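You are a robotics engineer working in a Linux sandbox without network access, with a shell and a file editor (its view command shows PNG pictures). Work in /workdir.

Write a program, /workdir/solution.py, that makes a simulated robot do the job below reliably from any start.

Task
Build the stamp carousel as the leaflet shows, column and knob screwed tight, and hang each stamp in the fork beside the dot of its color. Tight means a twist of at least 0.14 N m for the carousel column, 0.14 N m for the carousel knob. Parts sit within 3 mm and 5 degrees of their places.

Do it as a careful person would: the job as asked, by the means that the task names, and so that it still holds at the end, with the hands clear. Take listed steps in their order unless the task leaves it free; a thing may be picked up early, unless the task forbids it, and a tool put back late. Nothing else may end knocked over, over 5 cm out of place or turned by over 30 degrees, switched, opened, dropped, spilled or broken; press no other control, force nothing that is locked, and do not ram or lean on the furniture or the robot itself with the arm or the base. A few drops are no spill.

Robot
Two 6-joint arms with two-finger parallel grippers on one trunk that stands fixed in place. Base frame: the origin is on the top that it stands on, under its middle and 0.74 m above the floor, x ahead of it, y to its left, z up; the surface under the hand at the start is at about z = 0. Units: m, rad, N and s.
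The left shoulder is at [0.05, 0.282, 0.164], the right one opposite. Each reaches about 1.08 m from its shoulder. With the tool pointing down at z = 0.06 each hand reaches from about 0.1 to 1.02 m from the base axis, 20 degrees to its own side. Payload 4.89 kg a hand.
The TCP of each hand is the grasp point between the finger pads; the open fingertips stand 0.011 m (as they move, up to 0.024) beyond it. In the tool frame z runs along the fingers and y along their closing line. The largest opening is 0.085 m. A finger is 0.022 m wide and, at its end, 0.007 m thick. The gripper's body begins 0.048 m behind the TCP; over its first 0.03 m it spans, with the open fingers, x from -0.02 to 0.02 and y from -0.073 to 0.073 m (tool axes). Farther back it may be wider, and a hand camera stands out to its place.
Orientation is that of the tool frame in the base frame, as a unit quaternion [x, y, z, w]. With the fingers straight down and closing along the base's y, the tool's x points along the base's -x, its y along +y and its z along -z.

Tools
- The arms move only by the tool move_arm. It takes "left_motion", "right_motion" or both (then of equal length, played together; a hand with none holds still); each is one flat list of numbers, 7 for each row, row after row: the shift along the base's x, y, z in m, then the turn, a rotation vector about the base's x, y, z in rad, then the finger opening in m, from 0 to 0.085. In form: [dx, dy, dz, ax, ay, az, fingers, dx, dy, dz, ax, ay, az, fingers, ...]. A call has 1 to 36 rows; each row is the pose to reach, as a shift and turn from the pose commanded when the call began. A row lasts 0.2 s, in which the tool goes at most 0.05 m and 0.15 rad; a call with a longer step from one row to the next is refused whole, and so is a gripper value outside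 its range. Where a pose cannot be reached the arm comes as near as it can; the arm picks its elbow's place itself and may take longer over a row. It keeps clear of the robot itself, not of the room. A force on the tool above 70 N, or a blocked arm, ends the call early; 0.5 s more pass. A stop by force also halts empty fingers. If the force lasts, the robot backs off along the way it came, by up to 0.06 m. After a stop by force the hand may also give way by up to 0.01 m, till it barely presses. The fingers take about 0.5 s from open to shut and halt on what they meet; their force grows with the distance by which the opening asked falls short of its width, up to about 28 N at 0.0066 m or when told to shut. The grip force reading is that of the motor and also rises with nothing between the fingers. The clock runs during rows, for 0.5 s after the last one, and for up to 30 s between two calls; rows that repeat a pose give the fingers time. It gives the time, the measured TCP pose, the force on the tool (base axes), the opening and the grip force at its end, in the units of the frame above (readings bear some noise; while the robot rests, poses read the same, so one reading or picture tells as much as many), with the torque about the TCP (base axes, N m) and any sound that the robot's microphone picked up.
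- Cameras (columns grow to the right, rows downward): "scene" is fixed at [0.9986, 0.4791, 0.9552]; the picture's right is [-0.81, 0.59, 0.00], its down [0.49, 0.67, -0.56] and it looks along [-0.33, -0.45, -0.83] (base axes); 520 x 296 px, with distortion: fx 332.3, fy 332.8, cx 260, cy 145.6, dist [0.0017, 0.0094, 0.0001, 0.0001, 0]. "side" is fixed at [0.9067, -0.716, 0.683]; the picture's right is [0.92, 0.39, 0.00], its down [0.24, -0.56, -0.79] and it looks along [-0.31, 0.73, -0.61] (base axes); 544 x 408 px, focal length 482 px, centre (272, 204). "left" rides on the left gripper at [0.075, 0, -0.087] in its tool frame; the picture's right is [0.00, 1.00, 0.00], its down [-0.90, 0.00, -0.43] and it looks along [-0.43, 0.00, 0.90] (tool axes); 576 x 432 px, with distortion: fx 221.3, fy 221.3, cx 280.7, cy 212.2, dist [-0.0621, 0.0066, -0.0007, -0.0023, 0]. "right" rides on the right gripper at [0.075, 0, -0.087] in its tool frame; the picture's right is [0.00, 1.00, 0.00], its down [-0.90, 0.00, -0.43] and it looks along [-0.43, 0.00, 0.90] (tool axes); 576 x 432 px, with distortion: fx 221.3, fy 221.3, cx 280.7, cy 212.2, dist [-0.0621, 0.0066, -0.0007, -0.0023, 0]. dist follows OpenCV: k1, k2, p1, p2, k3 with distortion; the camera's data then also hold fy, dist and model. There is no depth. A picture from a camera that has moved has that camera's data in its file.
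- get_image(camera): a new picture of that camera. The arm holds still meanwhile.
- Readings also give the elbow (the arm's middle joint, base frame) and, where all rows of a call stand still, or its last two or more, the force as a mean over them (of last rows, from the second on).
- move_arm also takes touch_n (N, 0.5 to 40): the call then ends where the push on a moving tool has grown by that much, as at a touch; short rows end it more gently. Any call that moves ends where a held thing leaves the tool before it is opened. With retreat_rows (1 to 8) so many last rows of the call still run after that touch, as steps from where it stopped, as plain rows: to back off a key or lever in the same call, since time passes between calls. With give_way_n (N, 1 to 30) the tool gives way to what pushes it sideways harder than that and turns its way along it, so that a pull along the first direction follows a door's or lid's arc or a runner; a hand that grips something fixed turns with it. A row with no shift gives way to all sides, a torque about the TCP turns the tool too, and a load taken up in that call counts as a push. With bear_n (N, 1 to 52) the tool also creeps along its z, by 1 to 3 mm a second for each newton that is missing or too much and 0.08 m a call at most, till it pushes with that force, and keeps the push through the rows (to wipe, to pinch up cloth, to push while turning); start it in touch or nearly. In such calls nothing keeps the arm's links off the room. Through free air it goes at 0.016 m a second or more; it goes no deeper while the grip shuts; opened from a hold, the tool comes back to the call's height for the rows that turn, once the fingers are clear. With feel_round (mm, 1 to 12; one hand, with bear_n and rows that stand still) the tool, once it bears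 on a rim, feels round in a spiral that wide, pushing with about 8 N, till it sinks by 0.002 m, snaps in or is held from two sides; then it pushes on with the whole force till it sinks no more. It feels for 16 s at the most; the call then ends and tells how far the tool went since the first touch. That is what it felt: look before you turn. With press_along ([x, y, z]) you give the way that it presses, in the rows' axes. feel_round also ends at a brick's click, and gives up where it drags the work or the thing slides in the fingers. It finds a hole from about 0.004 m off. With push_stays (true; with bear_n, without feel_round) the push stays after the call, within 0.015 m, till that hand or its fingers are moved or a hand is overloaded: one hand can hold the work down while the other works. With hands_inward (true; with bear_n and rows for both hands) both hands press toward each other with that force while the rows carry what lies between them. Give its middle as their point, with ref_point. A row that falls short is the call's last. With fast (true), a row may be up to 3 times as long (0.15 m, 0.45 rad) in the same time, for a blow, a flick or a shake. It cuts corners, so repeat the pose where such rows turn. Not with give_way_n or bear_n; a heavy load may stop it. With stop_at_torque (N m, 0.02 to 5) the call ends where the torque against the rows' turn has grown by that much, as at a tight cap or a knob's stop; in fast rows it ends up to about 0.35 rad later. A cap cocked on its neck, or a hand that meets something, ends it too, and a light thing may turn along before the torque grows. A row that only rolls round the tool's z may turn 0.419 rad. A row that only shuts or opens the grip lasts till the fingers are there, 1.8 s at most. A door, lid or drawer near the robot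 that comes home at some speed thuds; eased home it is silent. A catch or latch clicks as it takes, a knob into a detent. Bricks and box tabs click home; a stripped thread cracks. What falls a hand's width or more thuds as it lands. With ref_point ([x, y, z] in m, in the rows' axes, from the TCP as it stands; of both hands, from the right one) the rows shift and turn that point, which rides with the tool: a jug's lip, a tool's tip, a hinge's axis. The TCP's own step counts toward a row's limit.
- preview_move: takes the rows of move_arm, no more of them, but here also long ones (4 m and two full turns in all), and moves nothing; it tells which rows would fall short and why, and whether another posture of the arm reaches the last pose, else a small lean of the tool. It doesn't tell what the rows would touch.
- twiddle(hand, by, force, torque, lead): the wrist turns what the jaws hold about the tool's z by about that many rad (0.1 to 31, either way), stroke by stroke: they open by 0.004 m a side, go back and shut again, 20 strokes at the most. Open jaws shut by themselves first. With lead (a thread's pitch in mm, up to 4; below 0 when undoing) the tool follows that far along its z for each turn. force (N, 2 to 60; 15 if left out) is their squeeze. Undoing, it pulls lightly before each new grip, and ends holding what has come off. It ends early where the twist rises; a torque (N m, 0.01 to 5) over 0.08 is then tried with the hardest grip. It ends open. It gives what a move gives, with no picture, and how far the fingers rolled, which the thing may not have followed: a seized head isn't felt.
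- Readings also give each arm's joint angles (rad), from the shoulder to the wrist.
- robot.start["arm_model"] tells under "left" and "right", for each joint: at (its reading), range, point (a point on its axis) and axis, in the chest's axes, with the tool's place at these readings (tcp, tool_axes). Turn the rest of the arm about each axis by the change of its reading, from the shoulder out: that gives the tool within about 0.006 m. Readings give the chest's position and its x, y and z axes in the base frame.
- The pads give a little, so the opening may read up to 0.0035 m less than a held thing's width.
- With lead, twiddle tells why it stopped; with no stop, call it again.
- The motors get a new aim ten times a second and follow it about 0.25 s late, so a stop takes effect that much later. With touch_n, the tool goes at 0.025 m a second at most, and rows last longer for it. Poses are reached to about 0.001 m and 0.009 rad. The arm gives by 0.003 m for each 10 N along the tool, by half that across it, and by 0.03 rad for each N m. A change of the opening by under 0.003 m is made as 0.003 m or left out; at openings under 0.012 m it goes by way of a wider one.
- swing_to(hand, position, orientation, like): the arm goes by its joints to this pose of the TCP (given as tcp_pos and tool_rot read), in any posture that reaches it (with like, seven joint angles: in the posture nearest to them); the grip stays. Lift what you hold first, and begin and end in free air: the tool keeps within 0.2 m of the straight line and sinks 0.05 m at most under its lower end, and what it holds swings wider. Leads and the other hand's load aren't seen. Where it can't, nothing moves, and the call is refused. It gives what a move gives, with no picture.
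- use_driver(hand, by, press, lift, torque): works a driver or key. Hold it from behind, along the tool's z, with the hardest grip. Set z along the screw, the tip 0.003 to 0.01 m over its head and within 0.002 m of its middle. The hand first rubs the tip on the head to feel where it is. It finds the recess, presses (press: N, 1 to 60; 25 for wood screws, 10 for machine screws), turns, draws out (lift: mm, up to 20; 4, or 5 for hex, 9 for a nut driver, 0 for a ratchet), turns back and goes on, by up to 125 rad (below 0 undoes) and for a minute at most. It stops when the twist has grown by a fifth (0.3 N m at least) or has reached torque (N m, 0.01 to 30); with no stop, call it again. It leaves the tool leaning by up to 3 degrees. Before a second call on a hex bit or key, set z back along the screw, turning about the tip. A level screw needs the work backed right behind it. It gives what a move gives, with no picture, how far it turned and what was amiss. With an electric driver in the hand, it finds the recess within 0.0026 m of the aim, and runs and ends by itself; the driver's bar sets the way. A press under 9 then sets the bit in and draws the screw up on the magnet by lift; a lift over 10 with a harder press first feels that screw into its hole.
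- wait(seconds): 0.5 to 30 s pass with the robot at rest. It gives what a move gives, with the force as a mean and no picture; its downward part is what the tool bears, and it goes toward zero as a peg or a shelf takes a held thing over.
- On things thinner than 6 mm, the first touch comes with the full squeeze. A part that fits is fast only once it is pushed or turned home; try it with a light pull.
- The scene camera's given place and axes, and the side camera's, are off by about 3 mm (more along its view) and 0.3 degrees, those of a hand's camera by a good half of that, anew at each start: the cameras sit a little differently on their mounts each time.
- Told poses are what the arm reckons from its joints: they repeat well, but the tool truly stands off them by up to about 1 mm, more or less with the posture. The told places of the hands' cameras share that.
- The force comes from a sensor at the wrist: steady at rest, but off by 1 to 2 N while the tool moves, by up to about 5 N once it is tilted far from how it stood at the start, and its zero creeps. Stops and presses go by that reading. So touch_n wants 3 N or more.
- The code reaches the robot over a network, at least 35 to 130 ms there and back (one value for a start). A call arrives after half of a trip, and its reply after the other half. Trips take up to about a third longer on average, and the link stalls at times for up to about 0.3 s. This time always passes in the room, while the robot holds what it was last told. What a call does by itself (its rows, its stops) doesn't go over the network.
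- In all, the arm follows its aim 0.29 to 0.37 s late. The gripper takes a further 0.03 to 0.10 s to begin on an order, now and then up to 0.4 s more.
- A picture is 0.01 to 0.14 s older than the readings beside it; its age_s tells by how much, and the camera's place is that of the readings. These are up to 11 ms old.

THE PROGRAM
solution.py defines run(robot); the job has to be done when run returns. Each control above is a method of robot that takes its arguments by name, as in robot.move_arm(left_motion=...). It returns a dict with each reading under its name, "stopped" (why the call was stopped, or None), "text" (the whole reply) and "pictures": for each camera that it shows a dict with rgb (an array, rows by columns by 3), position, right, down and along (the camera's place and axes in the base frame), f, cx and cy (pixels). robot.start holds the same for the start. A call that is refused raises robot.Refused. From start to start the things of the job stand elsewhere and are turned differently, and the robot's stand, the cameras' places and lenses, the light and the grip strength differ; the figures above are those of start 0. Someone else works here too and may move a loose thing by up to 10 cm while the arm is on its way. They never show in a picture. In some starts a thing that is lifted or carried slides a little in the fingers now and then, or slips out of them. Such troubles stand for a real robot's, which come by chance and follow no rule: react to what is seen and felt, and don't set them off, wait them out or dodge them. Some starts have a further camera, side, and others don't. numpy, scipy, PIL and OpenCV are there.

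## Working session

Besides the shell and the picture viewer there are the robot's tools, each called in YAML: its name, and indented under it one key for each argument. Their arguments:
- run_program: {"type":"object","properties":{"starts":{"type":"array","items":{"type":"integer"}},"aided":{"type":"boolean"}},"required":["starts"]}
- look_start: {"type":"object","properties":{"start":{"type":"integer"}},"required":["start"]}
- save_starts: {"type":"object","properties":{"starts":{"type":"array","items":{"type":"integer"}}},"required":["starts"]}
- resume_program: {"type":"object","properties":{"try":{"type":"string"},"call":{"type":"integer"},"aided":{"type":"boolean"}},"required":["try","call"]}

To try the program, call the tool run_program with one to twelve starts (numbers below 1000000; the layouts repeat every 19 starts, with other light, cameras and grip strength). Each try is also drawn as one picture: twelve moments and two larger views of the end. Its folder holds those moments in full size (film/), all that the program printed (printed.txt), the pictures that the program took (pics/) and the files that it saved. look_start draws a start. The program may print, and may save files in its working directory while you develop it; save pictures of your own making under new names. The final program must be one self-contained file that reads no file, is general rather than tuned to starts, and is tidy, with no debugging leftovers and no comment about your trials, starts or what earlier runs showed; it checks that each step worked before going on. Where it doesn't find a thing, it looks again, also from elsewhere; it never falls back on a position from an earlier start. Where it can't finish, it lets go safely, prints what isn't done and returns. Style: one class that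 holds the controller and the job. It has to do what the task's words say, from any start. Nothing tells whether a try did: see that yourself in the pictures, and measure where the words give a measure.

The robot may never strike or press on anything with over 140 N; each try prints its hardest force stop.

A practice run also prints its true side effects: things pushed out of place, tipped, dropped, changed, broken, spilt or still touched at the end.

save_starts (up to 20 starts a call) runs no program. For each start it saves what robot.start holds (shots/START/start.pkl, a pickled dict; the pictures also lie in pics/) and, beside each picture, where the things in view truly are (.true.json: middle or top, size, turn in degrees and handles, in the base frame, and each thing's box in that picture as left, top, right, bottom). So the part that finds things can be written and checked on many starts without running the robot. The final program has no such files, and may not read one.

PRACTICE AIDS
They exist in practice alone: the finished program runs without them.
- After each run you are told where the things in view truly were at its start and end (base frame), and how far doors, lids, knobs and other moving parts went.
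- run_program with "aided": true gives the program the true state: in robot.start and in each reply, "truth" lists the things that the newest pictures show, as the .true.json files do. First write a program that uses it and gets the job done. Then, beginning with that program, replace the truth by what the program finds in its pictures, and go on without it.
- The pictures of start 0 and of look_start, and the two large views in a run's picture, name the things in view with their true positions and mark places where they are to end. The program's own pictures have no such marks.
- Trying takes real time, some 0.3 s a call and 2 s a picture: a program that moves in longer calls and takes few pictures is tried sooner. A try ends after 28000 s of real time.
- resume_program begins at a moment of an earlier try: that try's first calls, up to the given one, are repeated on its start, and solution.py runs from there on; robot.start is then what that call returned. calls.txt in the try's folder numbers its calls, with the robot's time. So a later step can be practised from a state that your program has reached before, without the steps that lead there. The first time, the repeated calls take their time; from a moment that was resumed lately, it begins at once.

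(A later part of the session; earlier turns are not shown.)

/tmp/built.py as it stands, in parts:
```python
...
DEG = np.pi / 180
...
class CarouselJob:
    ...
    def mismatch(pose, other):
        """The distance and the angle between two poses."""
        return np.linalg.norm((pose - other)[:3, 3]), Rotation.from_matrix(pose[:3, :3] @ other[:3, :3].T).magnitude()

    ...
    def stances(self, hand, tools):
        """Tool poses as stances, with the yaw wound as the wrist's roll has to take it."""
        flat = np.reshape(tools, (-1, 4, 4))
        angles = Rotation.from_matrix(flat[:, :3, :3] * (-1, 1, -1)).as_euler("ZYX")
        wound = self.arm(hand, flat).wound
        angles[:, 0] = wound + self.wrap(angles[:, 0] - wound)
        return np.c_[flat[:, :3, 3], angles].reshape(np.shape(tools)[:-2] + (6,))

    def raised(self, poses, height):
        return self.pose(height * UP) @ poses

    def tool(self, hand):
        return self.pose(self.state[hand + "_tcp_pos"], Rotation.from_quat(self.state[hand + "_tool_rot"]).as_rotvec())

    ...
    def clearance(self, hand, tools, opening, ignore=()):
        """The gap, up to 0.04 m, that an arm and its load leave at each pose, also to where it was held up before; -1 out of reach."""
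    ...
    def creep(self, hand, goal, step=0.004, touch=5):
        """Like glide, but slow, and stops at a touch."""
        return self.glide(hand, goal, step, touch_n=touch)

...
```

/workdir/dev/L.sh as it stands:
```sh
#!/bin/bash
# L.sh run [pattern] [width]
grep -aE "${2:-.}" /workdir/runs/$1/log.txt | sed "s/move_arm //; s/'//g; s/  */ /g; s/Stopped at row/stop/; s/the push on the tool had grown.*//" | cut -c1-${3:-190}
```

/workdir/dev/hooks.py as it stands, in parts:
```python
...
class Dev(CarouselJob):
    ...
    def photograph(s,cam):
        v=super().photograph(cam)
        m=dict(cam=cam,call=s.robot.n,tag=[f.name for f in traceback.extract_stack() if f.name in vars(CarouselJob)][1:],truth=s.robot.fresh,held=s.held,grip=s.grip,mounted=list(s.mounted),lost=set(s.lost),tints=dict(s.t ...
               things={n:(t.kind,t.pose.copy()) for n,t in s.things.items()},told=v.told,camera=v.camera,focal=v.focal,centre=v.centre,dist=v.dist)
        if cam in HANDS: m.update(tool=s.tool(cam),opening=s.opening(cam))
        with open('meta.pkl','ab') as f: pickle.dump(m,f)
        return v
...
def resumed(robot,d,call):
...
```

```bash
cd /workdir && cat src/25_recognition.py; cat dev/lib.py
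```

```text
    # ------------------------------------------------------------------ recognising the things

    def rests(self, name, kind):
        """The ways in which a thing may rest, with its middle over the origin."""
        symmetry = {"foot": 1, "column": 1, "knob": 1, "wheel": 15, "stamp": 12, "tray": 60, "leaflet": 90}[kind]
        span = {"wheel": 45, "stamp": 180, "tray": 180}.get(kind, 360) * DEG
        rests = list(self.spins(symmetry, span))
        if name in self.mounted:
            return [self.pose(self.things[name].pose[2, 3] * UP) @ rest for rest in rests]
        lying = []
        if kind == "column":
            lying = [self.pose((-0.048, 0, 0.0145), (0, pitch * DEG, 0)) for pitch in (95, 89)]
        elif kind == "stamp" and name in self.lost:
            lying = [self.pose((0, 0.034, 0.0115), (89 * DEG, 0, 0)), self.pose((-0.034, 0, 0.022), (0, 102 * DEG, 0))]
        elif kind == "knob" and name in self.lost:
            lying = [self.pose((-0.01, 0, 0.015), (0, 90 * DEG, 0))]
        rests += [spin @ rest for rest in lying for spin in self.spins(48)]
        return [self.pose((0, 0, 0.002 if kind in GRIPS else 0)) @ rest for rest in rests]

    def settle(self, name, kind, guess, views, reach=0.004):
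        """Fits a thing that is at rest. It is taken to stand level on the ground unless the views say otherwise."""
        if name in self.mounted:
            return self.fit(name, kind, guess, views, LOOSE if kind == "stamp" and len(views) > 1 else ROCKING, reach)
        if kind in GRIPS and len(views) > 1:
            loose, score = self.fit(name, kind, guess, views, LOOSE, reach)
            if loose[2, 2] < np.cos(15 * DEG):
                return loose, score
            middle = self.apply(loose, self.shapes[kind].middle)
            guess = self.pose((*middle[:2], self.ground(middle)), self.bearing(loose[:3, 0]) * UP)
            level = self.fit(name, kind, guess, views, LEVEL, reach)
            return level if level[1] > score - 0.1 else (loose, score)
        return self.fit(name, kind, guess, views, LEVEL, reach)

    def overlaps(self, name, kind, pose):
        """Whether a thing at this pose would stick in another one, other than its seat."""
        hull = self.apply(pose, self.shapes[kind].hull)
        core = (hull + hull.mean(0)) / 2
        joined = ("foot", *self.mounted)
        return any(self.distances(thing.kind, thing.pose, core).min() < -0.002 for other, thing in self.things.items()
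                   if other not in (name, *self.lost) and thing.kind != "tray"
                   and not (name in joined and other in joined and thing.kind != kind))

    def share_seen(self, name, kind, pose, view):
        points, _ = self.outline(kind, pose, view.camera[:3, 3])
        return self.in_sight(view, points, name).mean() if len(points) else 0.0

    def search(self, name, kind, views, centre, reach, count=10):
        """Rows of (score, pose), the best first, for where a thing may be within reach of a centre."""
        found = []
        for guess in self.candidates(name, kind, self.rests(name, kind), views, centre, reach, count):
            if kind in GRIPS and name not in self.mounted:
                guess[2, 3] += self.ground(guess[:3, 3]) - 0.002
            pose, score = self.settle(name, kind, guess, views, 0.004 if kind in GRIPS else 0.012)
            score *= min(1.0, 2 * np.mean([self.share_seen(name, kind, pose, view) for view in views]))
            if score > GOOD_FIT[kind] and not self.overlaps(name, kind, pose):
                found.append((score, pose))
        return sorted(found, key=lambda row: -row[0])

    def shown(self, name, views):
        """The views that show most of a thing, from nearby."""
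        thing = self.things[name]
        return [view for view in views if np.linalg.norm(self.middle(name) - view.camera[:3, 3]) < 0.42
                and self.share_seen(name, thing.kind, thing.pose, view) > 0.4]

    def track(self, name, views, reach=0.14, centre=None):
        """Corrects a thing's pose from new views, and seeks it within reach if it has gone. Tells whether it is there."""
        thing = self.things[name]
        pose, score = self.settle(name, thing.kind, thing.pose, views)
        score *= not self.overlaps(name, thing.kind, pose)
        if score < GOOD_FIT[thing.kind] + 0.1 or name in self.lost:
            found = self.search(name, thing.kind, views, self.middle(name) if centre is None else centre, reach)
            if found and found[0][0] > score + 0.05:
                score, pose = found[0]
        if score < GOOD_FIT[thing.kind]:
            return False
        self.relocate(name, self.turn_to_dots(pose, views) if name == "wheel" else pose)
        return True

    def relocate(self, name, pose):
        """Gives a thing a new pose. What is mounted on the carousel goes along with its anchor."""
        before = self.things[name].pose
        if name == self.anchor():
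            shift = self.pose((*(pose - before)[:2, 3], 0))
            for other in ("foot", *self.mounted):
                self.things[other].pose = (pose @ np.linalg.inv(before) if other in FORKS else shift) @ self.things[other].pose
        self.things[name].pose = pose

    def anchor(self):
        """The part by which the carousel is best seen."""
        return "wheel" if "wheel" in self.mounted else "foot"

    def track_others(self, name, views):
        """Follows the carousel, and the loose parts that have plainly left their places, as far as the views show them."""
        if name != self.anchor() and self.shown(self.anchor(), views):
            self.track(self.anchor(), views)
        for other, thing in self.things.items():
            if thing.kind in GRIPS and other not in (name, self.held, *self.mounted):
                good = self.shown(other, views)
                if good and self.settle(other, thing.kind, thing.pose, good)[1] < 0.75 * GOOD_FIT[thing.kind]:
                    self.lost.add(other)
                    found = self.search(other, thing.kind, views, self.middle(other), 0.14)
                    if found and found[0][0] > GOOD_FIT[thing.kind] + 0.08:
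                        thing.pose = found[0][1]

    def tint(self, name, views, points):
        """The middling colour at these points of a thing, as a brightness and two hues."""
        values = [self.sample(view.image, self.project(view, points)[0])[self.in_sight(view, points, name)] for view in views]
        values = np.vstack(values)
        return np.median(values, 0) if len(values) else np.full(3, np.nan)

    def handle_tint(self, name, views):
        handle = self.heading(np.arange(12) * 30 * DEG) * 0.007 + 0.056 * UP
        return self.tint(name, self.shown(name, views) or views, self.apply(self.things[name].pose, handle))

    @staticmethod
    def likeness(tints):
        """How well each of these tints goes with each of the leaflet's colours, whatever the cast and the glare."""
        wanted = np.log(np.array(list(COLOURS.values())) + 25) @ OPPONENTS
        return np.nan_to_num(tints - np.nanmean(tints, 0)) @ (wanted - wanted.mean(0)).T

    def sort_stamps(self, views):
        """Names the stamps after the colours of their handles."""
        stamps = [self.things[name] for name in FORKS]
        tints = np.array([self.handle_tint(name, views) for name in FORKS])
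        for stamp, colour in zip(*linear_sum_assignment(self.likeness(tints), maximize=True)):
            self.things[FORKS[colour]], self.tints[FORKS[colour]] = stamps[stamp], tints[stamp]

    def has_its_colour(self, name, views):
        """Whether the stamp that was seen is the named one. If it is another, the two change places."""
        tint = self.handle_tint(name, views)
        loose = [name, *(colour for colour in FORKS if colour not in self.mounted)]
        colour = min(loose, key=lambda colour: np.linalg.norm((tint - self.tints[colour]) * (0.35, 1, 1)) * (0.4 if colour == name else 1))
        if colour != name:
            self.things[name], self.things[colour] = self.things[colour], self.things[name]
            self.lost = self.lost - {colour} | {name}
        return colour == name

    def turn_to_dots(self, pose, views):
        """The same pose of the wheel, with its x towards the first of the leaflet's dots; in doubt, as it was."""
        dot = self.heading(np.arange(8) * 45 * DEG) * 0.004 + (0.0388, 0, 0.0057)
        forks = pose @ self.spins(8)
        likeness = self.likeness(np.array([self.tint("wheel", views, self.apply(fork, dot)) for fork in forks]))
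        as_before = forks[:, :3, 0] @ self.things["wheel"].pose[:3, 0] > np.cos(22.5 * DEG)
        return forks[np.argmax([np.trace(np.roll(likeness, -first, 0)) for first in range(8)] + 0.9 * as_before)]

    def turn_to_label(self, name, views):
        """Turns a stamp's pose so that its label is on the side of -y. Tells whether both long sides were seen."""
        stamp, sides = self.things[name], []
        for side in (-1, 1):
            points = self.apply(stamp.pose, [(x * MM, side * 0.0112, z * MM) for x in range(-15, 16, 3) for z in (8, 10, 12)])
            facing = [view for view in views if side * stamp.pose[:3, 1] @ self.unit(view.camera[:3, 3] - points[16]) > 0.2]
            sides.append(self.tint(name, facing, points)[1:] @ WOOD_HUE if facing else np.nan)
        top = self.apply(stamp.pose, [(x * MM, y * MM, 0.018) for x in (-18, -15, 15, 18) for y in (-7, 0, 7)])
        undecided = self.tint(name, views, top)[1:] @ WOOD_HUE + 0.09
        if np.argmin(np.where(np.isnan(sides), undecided, sides)):
            stamp.pose = stamp.pose @ self.pose(turn=np.pi * UP)
        return not np.isnan(sides).any()
import glob,pickle,numpy as np,cv2,time,os
from types import SimpleNamespace
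src=''.join(open(f).read() for f in sorted(glob.glob('/workdir/src/[0-8]*.py')))
open('/tmp/built.py','w').write(src)
import sys; sys.path.insert(0,'/tmp')
from built import *
NAMES=dict(paid='red',copy='blue',draft='yellow',posted='green',entered='white',overdue='orange',filed='purple',void='black')
MOUNT=np.eye(4); MOUNT[:3,3]=[.075,0,-.087]; a=np.array([-.4234,0,.906]); MOUNT[:3,:3]=np.c_[[0,1,0],np.cross(a,[0,1,0]),a]
def job():
    j=CarouselJob.__new__(CarouselJob); j.shapes={k:j.make_shape(k) for k in (*PROFILES,'tray','leaflet')}; j.things={}; j.mount_error={}; j.held=None; j.label_evidence={}
    return j
def tname(n):
    w=n.split()
    return w[1] if w[0]=='carousel' else (n if w[1]=='tray' else NAMES[w[0]])
def loadview(j,f,opening=.085):
    r=pickle.load(open(f,'rb')); c,p=list(r['pictures'].items())[0]
    if c in HANDS:
        v=j.make_view(p); tool=r['tool'] if 'tool' in r else v.told@np.linalg.inv(MOUNT)
        v=j.make_view(p,c,r.get('opening',opening),tool); v.tool=tool
    else: v=j.make_view(p)
    v.raw=p['rgb']; v.truth={tname(t['name']):t for t in r.get('truth',[])}; v.file=f
    return v
def draw(j,v,items,scale=2,crop=None,gain=1.3):
    im=(255*(v.raw[:,:,::-1]/255.)**(1/gain)).astype(np.uint8)
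    im=cv2.resize(im,None,fx=scale,fy=scale,interpolation=cv2.INTER_CUBIC)
    cs,_=cv2.findContours(cv2.resize(v.free,None,fx=scale,fy=scale,interpolation=cv2.INTER_NEAREST),cv2.RETR_LIST,cv2.CHAIN_APPROX_SIMPLE); cv2.drawContours(im,cs,-1,(255,128,0),1)
    for name,kind,pose in items:
        P,T=j.outline(kind,pose,v.camera[:3,3])
        if not len(P): continue
        s=j.in_sight(v,P,name); uv=(j.project(v,P[s])[0]+.5)*scale-.5
        for u in uv: cv2.circle(im,(int(u[0]*16),int(u[1]*16)),12,(255,0,255) if kind!='stamp' else (255,255,0),-1,cv2.LINE_AA,4)
    if crop is not None:
        x0,y0,x1,y1=[int(c*scale) for c in crop]; im=cv2.copyMakeBorder(im,2000,2000,2000,2000,0)[y0+2000:y1+2000,x0+2000:x1+2000]
    return im.copy()
def around(j,v,kind,pose,half):
    c=j.project(v,j.apply(pose,j.shapes[kind].middle)[None])[0][0].round(); return (c[0]-half,c[1]-half,c[0]+half,c[1]+half)
def sheet(ims,cols,out='/tmp/m.png'):
    H=max(i.shape[0] for i in ims);W=max(i.shape[1] for i in ims)
    ims=[cv2.copyMakeBorder(i,0,H-i.shape[0],0,W-i.shape[1],0) for i in ims]
    while len(ims)%cols: ims.append(ims[0]*0)
    cv2.imwrite(out,np.vstack([np.hstack(ims[i:i+cols]) for i in range(0,len(ims),cols)]))
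from PIL import Image
def loadrun(j,d,tags=None,cam=None):
    meta=pickle.load(open(f'/workdir/runs/{d}/meta.pkl','rb'))
    files=[f for f in sorted(glob.glob(f'/workdir/runs/{d}/pics/*.png'),key=lambda f:int(os.path.basename(f).split('_')[0])) if not os.path.basename(f).startswith('000')]
    assert len(files)>=len(meta),(len(files),len(meta))
    V=[]; T={}
    for m,f in zip(meta,files):
        tr={tname(t['name']):t for t in m['truth'] or []}; T.update(tr)
        if tags and m['tag'] not in tags or cam and m['cam']!=cam: continue
        p=dict(m['picture'],rgb=np.array(Image.open(f).convert('RGB')))
        v=j.make_view(p,m['cam'],m['opening'],m['tool']) if m['cam'] in HANDS else j.make_view(p)
        v.raw=p['rgb']; v.truth=tr; v.tag=m['tag']; v.meta=m; v.file=f; v.known=dict(T); V.append(v)
    return V,T
import json
def layout(s):
    T={}
    for f in glob.glob(f'/workdir/shots/{s}/pics/*.true.json'):
        for t in json.load(open(f))['things']: T[tname(t['name'])]=t
    return T
def tpose(j,t): return j.pose((*t['centre'][:2],t['foot_top_z'][0]),t['yaw']*DEG*UP)
def calib(j,V,T,verbose=False):
    for h in HANDS:
        F=[v for v in V if v.hand==h and v.tag=='foot']
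        if len(F)<4: continue
        keep=j.things; j.things={'foot':SimpleNamespace(kind='foot',pose=tpose(j,T['foot']))}
        j.calibrate(h,F); e=j.mount_error[h]
        for v in V:
            if v.hand==h: v.camera=v.told@e
        j.foot=getattr(j,'foot',{}); j.foot[h]=j.things['foot'].pose
        if verbose: print(h,len(F),'cam',(e[:3,3]*1000).round(2),(Rotation.from_matrix(e[:3,:3]).as_rotvec()/DEG).round(2),'foot err',((j.things['foot'].pose[:2,3]-T['foot']['centre'][:2])*1000).round(2))
        j.things=keep
def drawmatch(j,v,name,kind,pose,half=60,size=450,reach=2):
    sc=size/2/half; crop=around(j,v,kind,pose,half); im=draw(j,v,[],sc,crop)
    m=j.match_edges(v,name,kind,pose,reach)
    if m is None: return im
    uv=j.project(v,m.points)[0]; q=j.project(v,m.points+m.slopes*(m.offsets/(m.slopes**2).sum(1))[:,None])[0]
    for a,b,c in zip(uv,q,m.clarity):
        a=((a-crop[:2]+.5)*sc*16).astype(int); b=((b-crop[:2]+.5)*sc*16).astype(int)
        cv2.circle(im,tuple(a),14,(255,0,255),-1,cv2.LINE_AA,4)
        if c>0: cv2.line(im,tuple(a),tuple(b),(0,int(255*min(1,c*1.5)),int(255*(1-c))),1,cv2.LINE_AA,4)
    return im

def job():
    class R: start={}; Refused=Exception
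    return CarouselJob(R)
def metas(d):
    M=[]
    with open(f'/workdir/runs/{d}/meta.pkl','rb') as f:
        while True:
            try: M.append(pickle.load(f))
            except EOFError: break
    files=[f for f in sorted(glob.glob(f'/workdir/runs/{d}/pics/*.png'),key=lambda f:int(os.path.basename(f).split('_')[0])) if not os.path.basename(f).startswith('000')]
    T={}
    for m,f in zip(M,files):
        m['file']=f; T.update(m['truth']); m['known']=dict(T)
    return M
def view(j,m):
    t=m['told']; rgb=np.array(Image.open(m['file']).convert('RGB'))
    p=dict(rgb=rgb,position=t[:3,3],right=t[:3,0],down=t[:3,1],along=t[:3,2],f=m['focal'][0],fy=m['focal'][1],cx=m['centre'][0],cy=m['centre'][1],dist=m['dist'])
    v=j.make_view(p,m['cam'],m['opening'],m['tool']) if m['cam'] in HANDS else j.make_view(p)
    v.camera=m['camera']; v.raw=rgb; v.meta=m; v.truth=m['truth']
    return v
def restore(j,m):
    j.things={n:SimpleNamespace(kind=k,pose=p.copy()) for n,(k,p) in m['things'].items()}; j.held=m['held']; j.grip=m['grip']; j.mounted=list(m['mounted']); j.holder=m['cam'] if m['held'] else None; j.lost=set(m.get('lost',())); j.tints=m.get('tints',{})
    if 'tool' in m:
        h=m['cam']; j.state={h+'_tcp_pos':m['tool'][:3,3],h+'_tool_rot':Rotation.from_matrix(m['tool'][:3,:3]).as_quat(),h+'_opening':m['opening']}
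```

```bash
cd /workdir && for r in runs/021_* runs/024_*; do echo -n "$(basename $r): "; grep -a "register leaflet" $r/log.txt | head -1 | tr '\n' ' '; grep -ao "leaflet d=([^)]*)[^;]*" $r/log.txt | head -1; done; dev/L.sh 024_start109 '.' 230 | sed -n '/STEP hang yellow/,/SETBACK/p' | head -30;  dev/L.sh 024_start110 'STEP|SETBACK|SNAG|make_room|shift_leaflet|MOVED|LOST|blocked|leaflet' 260 | head -50
```

```text
021_start77: [13 15]   register leaflet [0.61 0.4  0.39] leaflet d=(18.2,3.2,z0.0) tilt0.0/0 OLD
021_start78: [13 15]   register leaflet [0.62 0.5  0.47] leaflet d=(17.5,-0.4,z0.0) tilt0.0/0
021_start79: [13 16]   register leaflet [0.65 0.49 0.42] leaflet d=(20.4,-5.7,z-0.0) tilt0.0/0 OLD
021_start81: [13 15]   register leaflet [0.56 0.39 0.38] leaflet d=(15.7,-4.8,z0.0) tilt0.0/0
021_start82: [13 15]   register leaflet [0.63 0.45 0.26] leaflet d=(18.9,-0.4,z0.0) tilt0.0/0 OLD
021_start83: [13 17]   register leaflet [0.59 0.43 0.4 ] leaflet d=(17.3,2.7,z0.0) tilt0.0/0
021_start84: [13 16]   register leaflet [0.68 0.39 0.26] leaflet d=(19.9,-1.1,z0.0) tilt0.0/0
021_start89: [13 16]   register leaflet [0.57 0.4  0.36] leaflet d=(9.6,12.9,z0.0) tilt0.0/0
021_start90: [13 16]   register leaflet [0.58 0.57 0.26] leaflet d=(17.8,6.4,z0.0) tilt0.0/0
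021_start92: [13 15]   register leaflet [0.53 0.38 0.34] leaflet d=(17.7,0.3,z0.0) tilt0.0/0 OLD
024_start104: [13 16]   register leaflet [0.53 0.39 0.3 ] leaflet d=(16.8,-2.5,z0.0) tilt0.0/0 OLD
024_start105: [13 16]   register leaflet [0.5  0.35 0.33] leaflet d=(16.7,-4.2,z0.0) tilt0.0/0
024_start106: [13 17]   register leaflet [0.52 0.34 0.31] leaflet d=(22.0,-3.1,z0.0) tilt0.0/0 OLD
024_start107: [13 16]   register leaflet [0.43 0.29 0.29] leaflet d=(18.5,0.2,z0.0) tilt0.0/0 OLD
024_start108: [13 15]   register leaflet [0.51 0.35 0.33] leaflet d=(11.2,13.8,z0.0) tilt0.0/0
024_start109: [13 15]   register leaflet [0.6  0.36 0.28] leaflet d=(20.7,2.2,z0.0) tilt0.0/0
024_start110: [13 16]   register leaflet [0.57 0.39 0.37] leaflet d=(18.8,5.7,z0.0) tilt0.0/0 OLD
024_start111: [13 15]   register leaflet [0.62 0.44 0.42] leaflet d=(18.9,2.3,z0.0) tilt0.0/0 OLD
024_start112: [13 16]   register leaflet [0.62 0.39 0.36] leaflet d=(17.9,-1.6,z0.0) tilt0.0/0
024_start113: [13 16]   register leaflet [0.59 0.36 0.36] leaflet d=(17.8,-1.8,z0.0) tilt0.0/0 OLD
[292 892] STEP hang yellow
[298 916] track yellow True 2 0.66 mv4.3 yellow d=(0.6,-2.1,z0.0) yaw-179.2 tilt0.0/0
[304 924] track yellow True 2 0.70 mv0.6 yellow d=(0.2,-1.7,z0.0) yaw0.6 tilt0.0/0
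[320 978] track yellow True 4 0.70 mv0.4 yellow d=(0.6,-1.7,z0.0) yaw0.9 tilt0.0/0
[338 1035] track yellow True 6 0.68 mv0.1 yellow d=(0.7,-1.8,z0.0) yaw0.1 tilt0.0/0
[338 1035] take right yellow [212. 45.] room 0.0065
[343 1046] SETBACK RuntimeError(the fingers met something on their way to the yellow stamp)
[352 1070] STEP hang yellow
[359 1087] track yellow True 2 0.69 mv0.6 yellow d=(0.2,-1.6,z0.0) yaw1.0 tilt0.0/0
[365 1095] track yellow True 2 0.70 mv0.3 yellow d=(0.5,-1.7,z0.0) yaw0.6 tilt0.0/0
[380 1148] track yellow True 4 0.72 mv0.2 yellow d=(0.6,-1.8,z0.0) yaw1.1 tilt0.0/0
[398 1204] track yellow True 6 0.67 mv0.0 yellow d=(0.7,-1.8,z0.0) yaw-0.0 tilt0.0/0
[398 1204] take right yellow [212. 45.] room 0.0064
[403 1214] SETBACK RuntimeError(the fingers met something on their way to the yellow stamp)
[412 1238] STEP hang yellow
[419 1255] track yellow True 2 0.74 mv0.4 yellow d=(0.3,-1.6,z0.0) yaw0.5 tilt0.0/0
[425 1263] track yellow True 2 0.69 mv0.2 yellow d=(0.2,-1.8,z0.0) yaw1.0 tilt0.0/0
[440 1315] track yellow True 4 0.71 mv0.5 yellow d=(0.6,-1.7,z0.0) yaw1.1 tilt0.0/0
[458 1372] track yellow True 6 0.67 mv0.1 yellow d=(0.6,-1.8,z0.0) yaw0.1 tilt0.0/0
[458 1372] take right yellow [212. 45.] room 0.0065
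[463 1381] SETBACK RuntimeError(the fingers met something on their way to the yellow stamp)
[472 1405] STEP hang yellow
[479 1422] track yellow True 2 0.73 mv0.4 yellow d=(0.3,-1.6,z0.0) yaw1.0 tilt0.0/0
[485 1430] track yellow True 2 0.71 mv0.1 yellow d=(0.2,-1.6,z0.0) yaw0.7 tilt0.0/0
[500 1483] track yellow True 4 0.70 mv0.5 yellow d=(0.6,-1.8,z0.0) yaw0.8 tilt0.0/0
[518 1539] track yellow True 6 0.69 mv0.1 yellow d=(0.6,-1.8,z0.0) yaw0.3 tilt0.0/0
[518 1539] take right yellow [212. 45.] room 0.0067
[523 1549] SETBACK RuntimeError(the fingers met something on their way to the yellow stamp)
[532 1573] STEP hang yellow
[539 1589] track yellow True 2 0.72 mv0.5 yellow d=(0.2,-1.7,z0.0) yaw1.0 tilt0.0/0
[0 0] STEP survey
[13 16] register leaflet [0.57 0.39 0.37]
[60 119] leaflet d=(18.8,5.7,z0.0) tilt0.0/0 OLD; first tray d=(1.5,2.5,z-0.0) tilt0.0/0 OLD; second tray d=(1.2,-0.9,z-0.0) tilt0.0/0 OLD; foot d=(1.5,-0.0,z-0.0) tilt0.0/0; wheel d=(1.2,-0.6,z0.0) yaw-90.7 tilt0.0/0; yellow d=(1.8,0.1,z0.0) yaw179.6 tilt0.0/
[60 119] STEP mount column
[146 454] STEP mount wheel
[167 504] STEP mount knob
[173 520] SETBACK RuntimeError("the left hand doesnt get through")
[179 533] STEP mount knob
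[185 546] SETBACK RuntimeError("the left hand doesnt get through")
[191 559] STEP mount knob
[197 572] SETBACK RuntimeError("the left hand doesnt get through")
[203 586] STEP mount knob
[209 598] SETBACK RuntimeError("the left hand doesnt get through")
[215 612] STEP mount knob
[236 664] SETBACK RuntimeError(the fingers met something on their way to the knob)
[237 665] r {} z=0.0561 F [-0.1 -1.6 0.3] Mz 0.11 w 0.0449 | row 3: the arm was blocked (upper arm on something outside) right 
[245 688] STEP mount knob
[259 726] SETBACK RuntimeError(the fingers met something on their way to the knob)
[263 742] MOVED leaflet [0.218, 0.036, 0.133] -> [0.223, 0.033, 0.133] yaw 98.0 98.0 tilt 0
[267 750] STEP mount knob
[282 789] SETBACK RuntimeError(the fingers met something on their way to the knob)
```

```bash
cd /workdir && ls runs/024_start109 | head; sed -n '338,345p' runs/024_start109/calls.txt | cut -c1-420; echo; dev/L.sh 024_start110 '.' 250 | sed -n '/STEP mount knob/,$p' | head -60
```

```text
calls.txt
film
film.png
log.txt
meta.pkl
pics
printed.txt
solution.py
things.pkl
338 1035.3 s get_image
339 1038.8 s move_arm
340 1040.3 s move_arm
341 1042.3 s move_arm
342 1042.4 s get_image
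343 1045.7 s move_arm
344 1048.5 s move_arm
345 1054.9 s move_arm

[167 504] STEP mount knob
[173 520] track knob True 2 0.81 mv0.4 knob d=(1.2,1.0,z-0.0) tilt0.0/0
[173 520] take left knob [133. 45.] room 0.0077
[173 520] SETBACK RuntimeError("the left hand doesnt get through")
[173 520] recover
[179 533] track wheel True 2 0.70 mv1.0 wheel d=(1.1,-0.5,z0.0) yaw0.4 tilt0.1/0
[179 533] STEP mount knob
[185 546] track knob True 2 0.78 mv0.5 knob d=(0.9,1.5,z-0.0) tilt0.0/0
[185 546] take left knob [129. 45.] room 0.0065
[185 546] SETBACK RuntimeError("the left hand doesnt get through")
[185 546] recover
[191 559] track wheel True 2 0.70 mv0.4 wheel d=(0.8,-0.1,z0.0) yaw0.3 tilt0.2/0
[191 559] STEP mount knob
[197 572] track knob True 2 0.80 mv0.5 knob d=(1.3,1.2,z-0.0) tilt0.0/0
[197 572] take left knob [132. 45.] room 0.0072
[197 572] SETBACK RuntimeError("the left hand doesnt get through")
[197 572] recover
[203 586] track wheel True 2 0.73 mv0.1 wheel d=(0.9,-0.3,z0.0) yaw0.3 tilt0.3/0
[203 586] STEP mount knob
[209 598] track knob True 2 0.78 mv0.1 knob d=(1.2,1.0,z-0.0) tilt0.0/0
[209 598] take left knob [136. 45.] room 0.0061
[209 598] SETBACK RuntimeError("the left hand doesnt get through")
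[209 598] recover
[215 612] track wheel True 2 0.71 mv0.1 wheel d=(0.9,-0.2,z0.0) yaw0.4 tilt0.3/0
[215 612] STEP mount knob
[221 624] track knob True 2 0.78 mv0.4 knob d=(1.0,1.3,z-0.0) tilt0.0/0
[228 643] track knob True 2 0.86 mv1.8 knob d=(0.4,-0.4,z-0.0) tilt0.0/0
[228 643] take right knob [ 47. -30.] room 0.0069
[236 664] SETBACK RuntimeError(the fingers met something on their way to the knob)
[236 664] recover
[237 665] r {} z=0.0561 F [-0.1 -1.6 0.3] Mz 0.11 w 0.0449 | row 3: the arm was blocked (upper arm on something outside) right 
[245 688] track wheel True 2 0.71 mv0.3 wheel d=(0.9,-0.4,z0.0) yaw0.3 tilt0.3/0
[245 688] STEP mount knob
[252 706] track knob True 2 0.87 mv0.2 knob d=(0.3,-0.5,z0.0) tilt0.0/0
[252 706] take right knob [ 48. -30.] room 0.0071
[259 726] SETBACK RuntimeError(the fingers met something on their way to the knob)
[259 726] recover
[263 742] MOVED leaflet [0.218, 0.036, 0.133] -> [0.223, 0.033, 0.133] yaw 98.0 98.0 tilt 0
[267 750] track wheel True 2 0.71 mv0.2 wheel d=(1.0,-0.2,z0.0) yaw0.3 tilt0.2/0
[267 750] STEP mount knob
[274 768] track knob True 2 0.88 mv0.3 knob d=(0.4,-0.4,z-0.0) tilt0.0/0
[274 768] take right knob [ 47. -30.] room 0.007
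[282 789] SETBACK RuntimeError(the fingers met something on their way to the knob)
[285 802] END cpu 54
```

```bash
cd /workdir && cat dev/exp21.py; cat dev/t42.py; cat dev/mock.py; cat dev/mockall.sh; cat build.sh; sed -n '228,240p' runs/024_start110/calls.txt
```

```text
def run(robot):
    j=resumed(robot,'021_start90',341); h='right'
    T=j.tool(h); print(j.stances(h,T).round(3), j.state['right_joint angles'], j.state['right_elbow'], j.state['right_ft_force'])
    for k in range(9):
        g=j.raised(j.tool(h),-.005); r=j.creep(h,g); s=j.state
        print(r,s['right_tcp_pos'],s['right_ft_force'],s['right_joint angles'],round(float(j.clearance(h,j.tool(h),.038,('yellow',))),3),s['stopped'])
        if not r: print(s['text'][-300:]); break
from lib import *
j=job()
def report(h,T,P):
    # nearest leaflet edge points in upper-arm coordinates (along arm, inward, perpendicular)
    a=j.arm(h,T[None]); sh=j.shoulder(h); C=a.centres[0]; root,el=C[12],C[31]; ax=j.unit(el-root); inward=j.unit(root-sh); perp=np.cross(ax,inward); perp*=np.sign(perp[2])
    e=[(x*MM,y*MM,z*MM) for x in np.arange(-210,211,2) for y,z in [(56,265)]]+[(s*.21,(-96+152*t)*MM,(1+264*t)*MM) for s in(-1,1) for t in np.linspace(0,1,100)]
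    p=j.apply(P,e); d=np.linalg.norm(p[:,None]-C,axis=2)-a.radii; i,k=np.unravel_index(d.argmin(),d.shape)
    return f'gap {d.min()*1000:.1f} sphere {k} pt {np.round(e[i],3)} arm coords {np.round([(p[i]-sh)@v*1000 for v in (ax,inward,perp)])}'
M=metas('021_start90'); m=[m for m in M if m['call']<=341][-1]; restore(j,m); P=j.things['leaflet'].pose; print(P[:3,3],j.bearing(P[:3,0])/DEG,m['known']['leaflet'])
for z in (.0896,.085): print(report('right',j.tool_poses((.6266,.3872,z,.83,-.531,0)),P))
M=metas('021_start81'); m=[m for m in M if m['call']==16][0]; restore(j,m); P=j.things['leaflet'].pose
a,b=j.stances('right',[[m for m in M if m['call']==c][0]['tool'] for c in (13,16)])
for st in j.steps(a,b,.03,1): print(report('right',j.tool_poses(st),P))
print(j.stances('left',[m for m in M if m['call']==7][0]['tool']))
from lib import *
import traceback
class Refused(Exception): pass
class Bot:
    Refused=Refused
    def __init__(s,st): s.start={k:v for k,v in st.items() if k!='pictures'}; s.s=dict(s.start,stopped=None,text=''); s.t=0; s.worst=(1,'')
    def move_arm(s,**k):
        j=s.j; h='left' if 'left_motion' in k else 'right'; rows=np.array(k[h+'_motion']).reshape(-1,7); assert len(rows)<=36
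        d=np.diff(np.vstack([np.zeros(7),rows]),axis=0); assert np.linalg.norm(d[:,:3],axis=1).max()<.0501
        s.t+=len(rows)*.2+.6; T=j.tool(h); s.s=dict(s.s,stopped=None)
        if 'stop_at_torque' in k: s.s['stopped']='torque'; return s.s
        P=np.array([j.pose(T[:3,3]+r[:3],r[3:6])@j.pose(turn=Rotation.from_matrix(T[:3,:3]).as_rotvec()) for r in rows])
        if 'touch_n' in k and j.held:
            n=j.held; z=(P[-1]@j.grip); lo=j.apply(z,j.shapes[j.things[n].kind].points)[:,2].min(); fl=j.ground(z[:3,3])
            if n in SEATS and np.linalg.norm(z[:2,3]-j.things['foot'].pose[:2,3])<.003: fl=SEATS[n][1]; lo=z[2,3]
            if lo<fl: P[-1,2,3]+=fl-lo; s.s['stopped']='touch'
        if 'touch_n' not in k and len(rows)>4:
            ig=[n for n in j.things if np.linalg.norm((j.middle(n)-P[0,:3,3])[:2])<.04 or np.linalg.norm((j.middle(n)-P[-1,:3,3])[:2])<.04]
            g=j.clearance(h,P,j.opening(h),ig).min()
            if g<s.worst[0]: s.worst=(round(float(g),3),h,traceback.extract_stack()[-5].name,j.step)
        s.s[h+'_tcp_pos']=P[-1,:3,3]; s.s[h+'_tool_rot']=Rotation.from_matrix(P[-1,:3,:3]).as_quat()
        w=rows[-1,6]
        if w==0 and (j.held or P[-1,2,3]<.2):
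            n=j.held or min((n for n in j.things if j.things[n].kind in GRIPS),key=lambda n:j.distances(j.things[n].kind,j.things[n].pose,j.apply(P[-1],[(0,0,.02)]))[0]); w=GRIPS[j.things[n].kind][0]
            if n=='column' and n in j.mounted: w=.028
        s.s[h+'_opening']=w; return s.s
    def twiddle(s,**k): s.t+=80; return dict(s.s,text='too hard')
class Mock(CarouselJob):
    step=''
    def photograph(s,c): s.robot.t+=2; return 1
    def track(s,n,v,*a): return True
    def has_its_colour(s,n,v): return True
    def thread_holds(s): return True
    def track_others(s,n,v): pass
    def fit(s,n,k,g,*a): return g,.9
    def check_grip(s,v): pass
    def turn_to_label(s,n,v): return True
    def take(s,h,n,g,*a):
        s.step=n; t=s.stances(h,g)[4]/DEG; s.log.append(f'{n[:3]}:{h[0]}'+(f'{t:.0f}' if abs(t)>1 else '')+(f'[{r*1000:.0f}]' if (r:=s.room(h,n,g[None])[0])<.005 else '')); return super().take(h,n,g,*a)
    def view_of(s,h,p,a,d):
        v=super().view_of(h,p,a,d)
        if v is None: s.log.append(f'NOVIEW({h},{len(s.viewpoints(h,p,a,d))},{s.clearance(h,s.tool(h),.085):.3f})')
        return v
    def seek(s,n): raise RuntimeError('seek')
    def route(s,h,g,o,alone=False):
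        r=super().route(h,g,o,alone)
        if r is None and os.environ.get('V'):
            a,b=s.stances(h,[s.tool(h),g]); print('noroute',h,s.step,a.round(2),b.round(2),s.clearance(h,np.array([s.tool(h),g]),o).round(3))
            for rise in (0,.15):
                c=np.array([a,a,b,b]); c[1:3,2]=max(a[2],b[2])+rise; w=s.tool_poses(np.vstack([s.steps(p,q,.04,.3) for p,q in zip(c,c[1:])]))
                print((s.clearance(h,w,o)*1000).astype(int),(s.clearance(h,w,o,('leaflet',))*1000).astype(int).min())
            print('other',s.stances('left',s.tool('left')).round(2),s.between_arms(h,np.array([s.tool(h),g]),s.tool('left')[None]))
            for sh in (0,1):
              for inw in (0,.25,.45):
                c=(a,b)[sh]; hub=np.r_[c[:2]+inw*(s.shoulder(h)[:2]-c[:2]),.24,c[3],0,0]; w=s.tool_poses(s.steps(c,hub,.04,.3)); print(sh,inw,(s.clearance(h,w,o)*1000).astype(int),s.between_arms(h,w,s.tool('left')[None]).min().round(3))
            raise SystemExit
        return r
    def plan(s,n,hands,leans,goals,ignore=()):
        r=super().plan(n,hands,leans,goals,ignore)
        if os.environ.get('P')==n:
            G,_=s.grasps(n,leans); inv=np.linalg.inv(s.things[n].pose)
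            print(n,leans,s.middle(n).round(3),round(s.bearing(s.things[n].pose[:3,2])/DEG),r and (r.hand,r.goal[:2,3].round(2)),[(h,round(s.room(h,n,G).max(),3),round(s.room(h,n,G,('leaflet',)).max(),3),round(s.room(h,n,goals[:,None]@inv@G[::3],ignore).max(),3)) for h in hands])
            s.cnt=getattr(s,'cnt',0)+1
            if s.cnt>int(os.environ.get('N',5)): raise SystemExit
        return r
    def shift_leaflet(s,g):
        s.log.append('SHIFT'); super().shift_leaflet(g); s.log.append(str([(h,s.stances(h,s.tool(h)).round(2),s.clearance(h,s.tool(h),.03).round(3)) for h in HANDS if h not in s.parked]))
    def stalls(s,*a): return True
    def park(s,h,o):
        super().park(h,o); s.log.append('P'+h[0] if h in s.parked else 'NOPARK')
    def survey(s):
        s.tints={1:1}; s.leaflet_home=s.things['leaflet'].pose if 'leaflet' in s.things else None
        for h in HANDS: s.glide(h,s.raised(s.tool(h),.378-s.tool(h)[2,3]))
        s.robot.worst=(1,'')
        for h in HANDS[::-1]: s.log.append(str(len(s.look_round(h,s.middle('foot'),0,3,.34)+s.look_round(h,s.middle('foot'),45*DEG,4,.24))))
        for n in ('first tray','second tray'): s.log.append(str(len(s.look_round(s.nearest_hand(s.middle(n)),s.middle(n),45*DEG,4,.34))))
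if __name__=='__main__':
  K=pickle.load(open('known.pkl','rb')) if os.path.exists('known.pkl') else {}
  LF=pickle.load(open('/workdir/dev/LF.pkl','rb'))
  for L in map(int,sys.argv[1:]):
    t0=time.time(); b=Bot(pickle.load(open(f'/workdir/shots/{L}/start.pkl','rb'))); j=Mock(b); b.j=j; j.log=[]; T=layout(L)
    for n,t in T.items():
        kind='tray' if 'tray' in n else 'stamp' if n in FORKS else n; pose=tpose(j,t)
        if kind=='column' and t['tilt']>20: pose=j.pose((*t['centre'][:2],0),{0:-67,1:-158,6:27,9:-108,10:-128,12:133,18:91}.get(L,t['yaw'])*DEG*UP)@j.pose((-.048,0,.0185),(0,t['tilt']*DEG,0))
        j.things[{'stamp tray':'first tray','wheel tray':'second tray'}.get(n,n)]=SimpleNamespace(kind=kind,pose=pose)
    if L in LF: j.things['leaflet']=SimpleNamespace(kind='leaflet',pose=LF[L])
    if L in K: j.things=K[L]
    j.work(); print(L,' '.join(j.log),'| worst',b.worst,f't={b.t:.0f} cpu={time.time()-t0:.0f}',flush=True)
#!/bin/bash
cd /workdir/dev
timeout 560 python mock.py ${1:-0 1 2 3 4 5 6 7 8 9} > /tmp/a.txt 2>&1 & timeout 560 python mock.py ${2:-14 10 11 12 13 15 16 17 18} > /tmp/b.txt 2>&1; wait
cat /tmp/a.txt /tmp/b.txt | grep -v "^The carousel is built" | sed 's/ P[lr]//g; s/ 7 7 4 4//' | uniq | cut -c1-260 | head -50
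#!/bin/bash
# build.sh [dev files...] : without arguments builds the final program
cd /workdir
if [ $# -eq 0 ]; then cat src/[0-9]*.py > solution.py; else cat src/[0-8]*.py "$@" > solution.py; fi
python -m py_compile solution.py && wc -l solution.py
228 643.1 s get_image
229 647.1 s move_arm
230 648.9 s move_arm
231 655.1 s move_arm
232 657.6 s move_arm
233 659.1 s move_arm
234 660.7 s move_arm
235 660.7 s get_image
236 663.7 s move_arm
237 665.2 s move_arm
238 667.5 s move_arm
239 675.2 s move_arm
240 676.8 s move_arm
```

View /workdir/runs/024_start109/film.png

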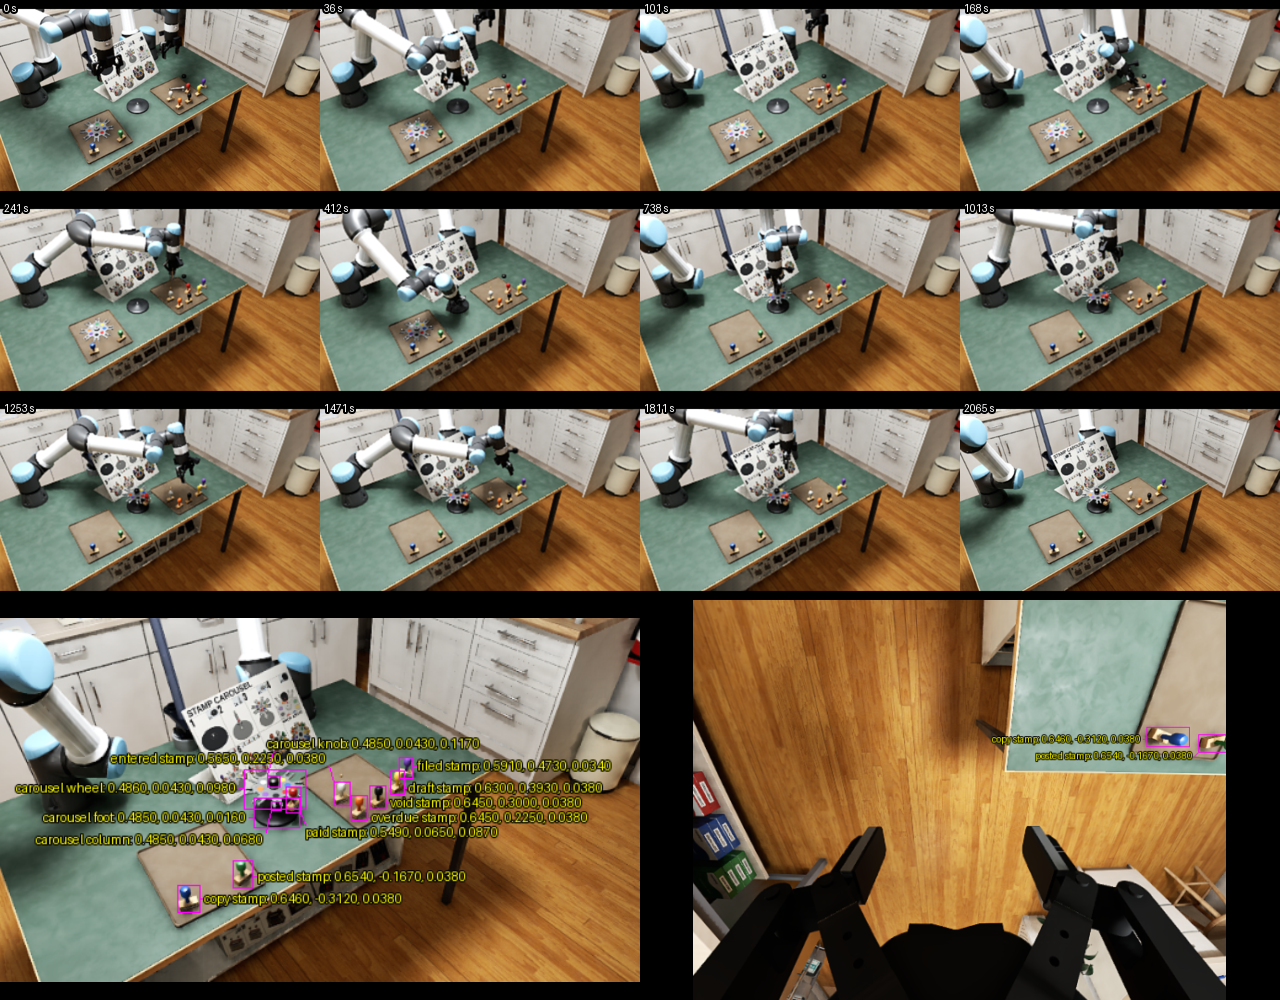

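```bash
cd /workdir && cat > dev/exp22.py <<'EOF'

def run(robot):
    s=robot.start
    RUN,CALL,name=('024_start109',342,'yellow') if s['time']>900 else ('024_start110',235,'knob')
    j=resumed(robot,RUN,CALL); h='right'
    T=j.tool(h); print(j.stances(h,T).round(3), j.state['right_joint angles'], j.state['right_elbow'], j.state['right_ft_force'], j.state['left_tcp_pos'])
    for k in range(9):
        g=j.raised(T,-.007*(k+1)); r=j.creep(h,g); s=j.state; d,a=j.mismatch(j.tool(h),g)
        print(r,((j.tool(h)-g)[:3,3]*1000).round(1),round(a/DEG,1),s['right_ft_force'],s['right_joint angles'],round(float(j.clearance(h,j.tool(h),.038,(name,))),3),s['stopped'])
        if not r: print(s['text'][-300:]); break
    j.photograph('scene')
EOF
./build.sh dev/hooks.py dev/exp22.py
```

```text
1660 solution.py
```

resume_program:
  try: "024_start109"
  call: 342
  aided: true

```text
start 109: the program ran to its end; ended at 1055 s after 9 calls; force stops 0; side effects: stamp carousel leaflet is still touched; picture: runs/025_start109/film.png
truly, at the start (base frame, m): carousel foot middle [0.486, 0.041, 0.016], turned -31.0 degrees; carousel wheel middle [0.515, -0.235, 0.012], turned 107.0 degrees; paid stamp middle [0.57, 0.36, 0.038], turned -68.0 degrees; copy stamp middle [0.646, -0.312, 0.038], turned 75.0 degrees; draft stamp middle [0.63, 0.393, 0.038], turned -88.0 degrees; posted stamp middle [0.654, -0.167, 0.038], turned 102.0 degrees; entered stamp middle [0.565, 0.225, 0.038], turned 84.0 degrees; overdue stamp middle [0.645, 0.225, 0.038], turned 100.0 degrees; filed stamp middle [0.591, 0.473, 0.034], turned 43.0 degrees; void stamp middle [0.645, 0.3, 0.038], turned 92.0 degrees; carousel column middle [0.508, 0.321, 0.014], turned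 -48.0 degrees; carousel knob middle [0.428, 0.456, 0.01], turned -130.0 degrees; stamp tray middle [0.55, 0.3, 0.007], turned 90.0 degrees; wheel tray middle [0.55, -0.236, 0.006], turned 87.0 degrees; carousel leaflet middle [0.233, 0.128, 0.133], turned 102.0 degrees
truly, at the end (base frame, m): carousel foot middle [0.485, 0.043, 0.016], turned -34.0 degrees; carousel wheel middle [0.486, 0.043, 0.098], turned 109.0 degrees; paid stamp middle [0.549, 0.065, 0.087], turned 109.0 degrees; copy stamp middle [0.646, -0.312, 0.038], turned 75.0 degrees; draft stamp middle [0.63, 0.393, 0.038], turned -88.0 degrees; posted stamp middle [0.654, -0.167, 0.038], turned 102.0 degrees; entered stamp middle [0.565, 0.225, 0.038], turned 84.0 degrees; overdue stamp middle [0.645, 0.225, 0.038], turned 100.0 degrees; filed stamp middle [0.591, 0.473, 0.034], turned 43.0 degrees; void stamp middle [0.645, 0.3, 0.038], turned 92.0 degrees; carousel column middle [0.485, 0.043, 0.068], turned -121.0 degrees; carousel knob middle [0.485, 0.043, 0.117], turned -132.0 degrees; stamp tray middle [0.55, 0.3, 0.007], turned 90.0 degrees
[0.622 0.385 0.116 3.701 0.785 0.006] [0.881, 1.094, 0.0, 0.841, 2.691, 1.801, -2.909] [0.2949, -0.1239, 0.3588] [-0.7, -1.9, -0.6] [0.2719, 0.2079, 0.5502]
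True [ 0.1  0.1 -0.4] 0.0 [-1.2, -2.4, -0.6] [0.881, 1.103, 0.0, 0.843, 2.704, 1.801, -2.909] 0.022 None
True [0.3 0.3 0.8] 0.0 [-0.9, -2.1, -0.3] [0.881, 1.11, 0.0, 0.845, 2.712, 1.801, -2.909] 0.019 None
True [0.1 0.1 0.3] 0.2 [-1.0, -2.3, -0.5] [0.881, 1.119, 0.0, 0.846, 2.724, 1.801, -2.909] 0.017 None
True [0.7 0.1 2. ] 0.2 [-1.1, -2.3, -0.3] [0.881, 1.127, 0.0, 0.848, 2.733, 1.801, -2.909] 0.014 None
True [-0.2 -0.6  1.2] 0.2 [-1.1, -2.4, -0.5] [0.881, 1.134, 0.0, 0.857, 2.752, 1.801, -2.909] 0.011 None
True [0.2 0.1 2.3] 0.4 [-1.1, -2.1, -0.1] [0.881, 1.143, 0.0, 0.855, 2.761, 1.801, -2.909] 0.008 None
True [ 0.7 -0.3  1.7] 0.1 [-1.0, -2.2, -0.3] [0.881, 1.154, 0.0, 0.848, 2.758, 1.803, -2.909] 0.004 None
False [-1.6  0.1 28.4] 0.5 [-1.3, -1.9, -0.8] [0.885, 1.126, 0.0, 0.855, 2.745, 1.806, -2.908] 0.014 stopped in row 2 (right hand): the arm was blocked (upper arm on something outside); the commanded pose is now the measured one
sition: [0.0001, -0.0, 0.164]
chest axes: [[1.0, 0.0, 0.0001], [0.0, 1.0, -0.0001], [-0.0001, 0.0001, 1.0]]
hardest press of base, trunk or arm so far: 73 N
stops so far: 1
stopped in row 2 (right hand): the arm was blocked (upper arm on something outside); the commanded pose is now the measured one
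```

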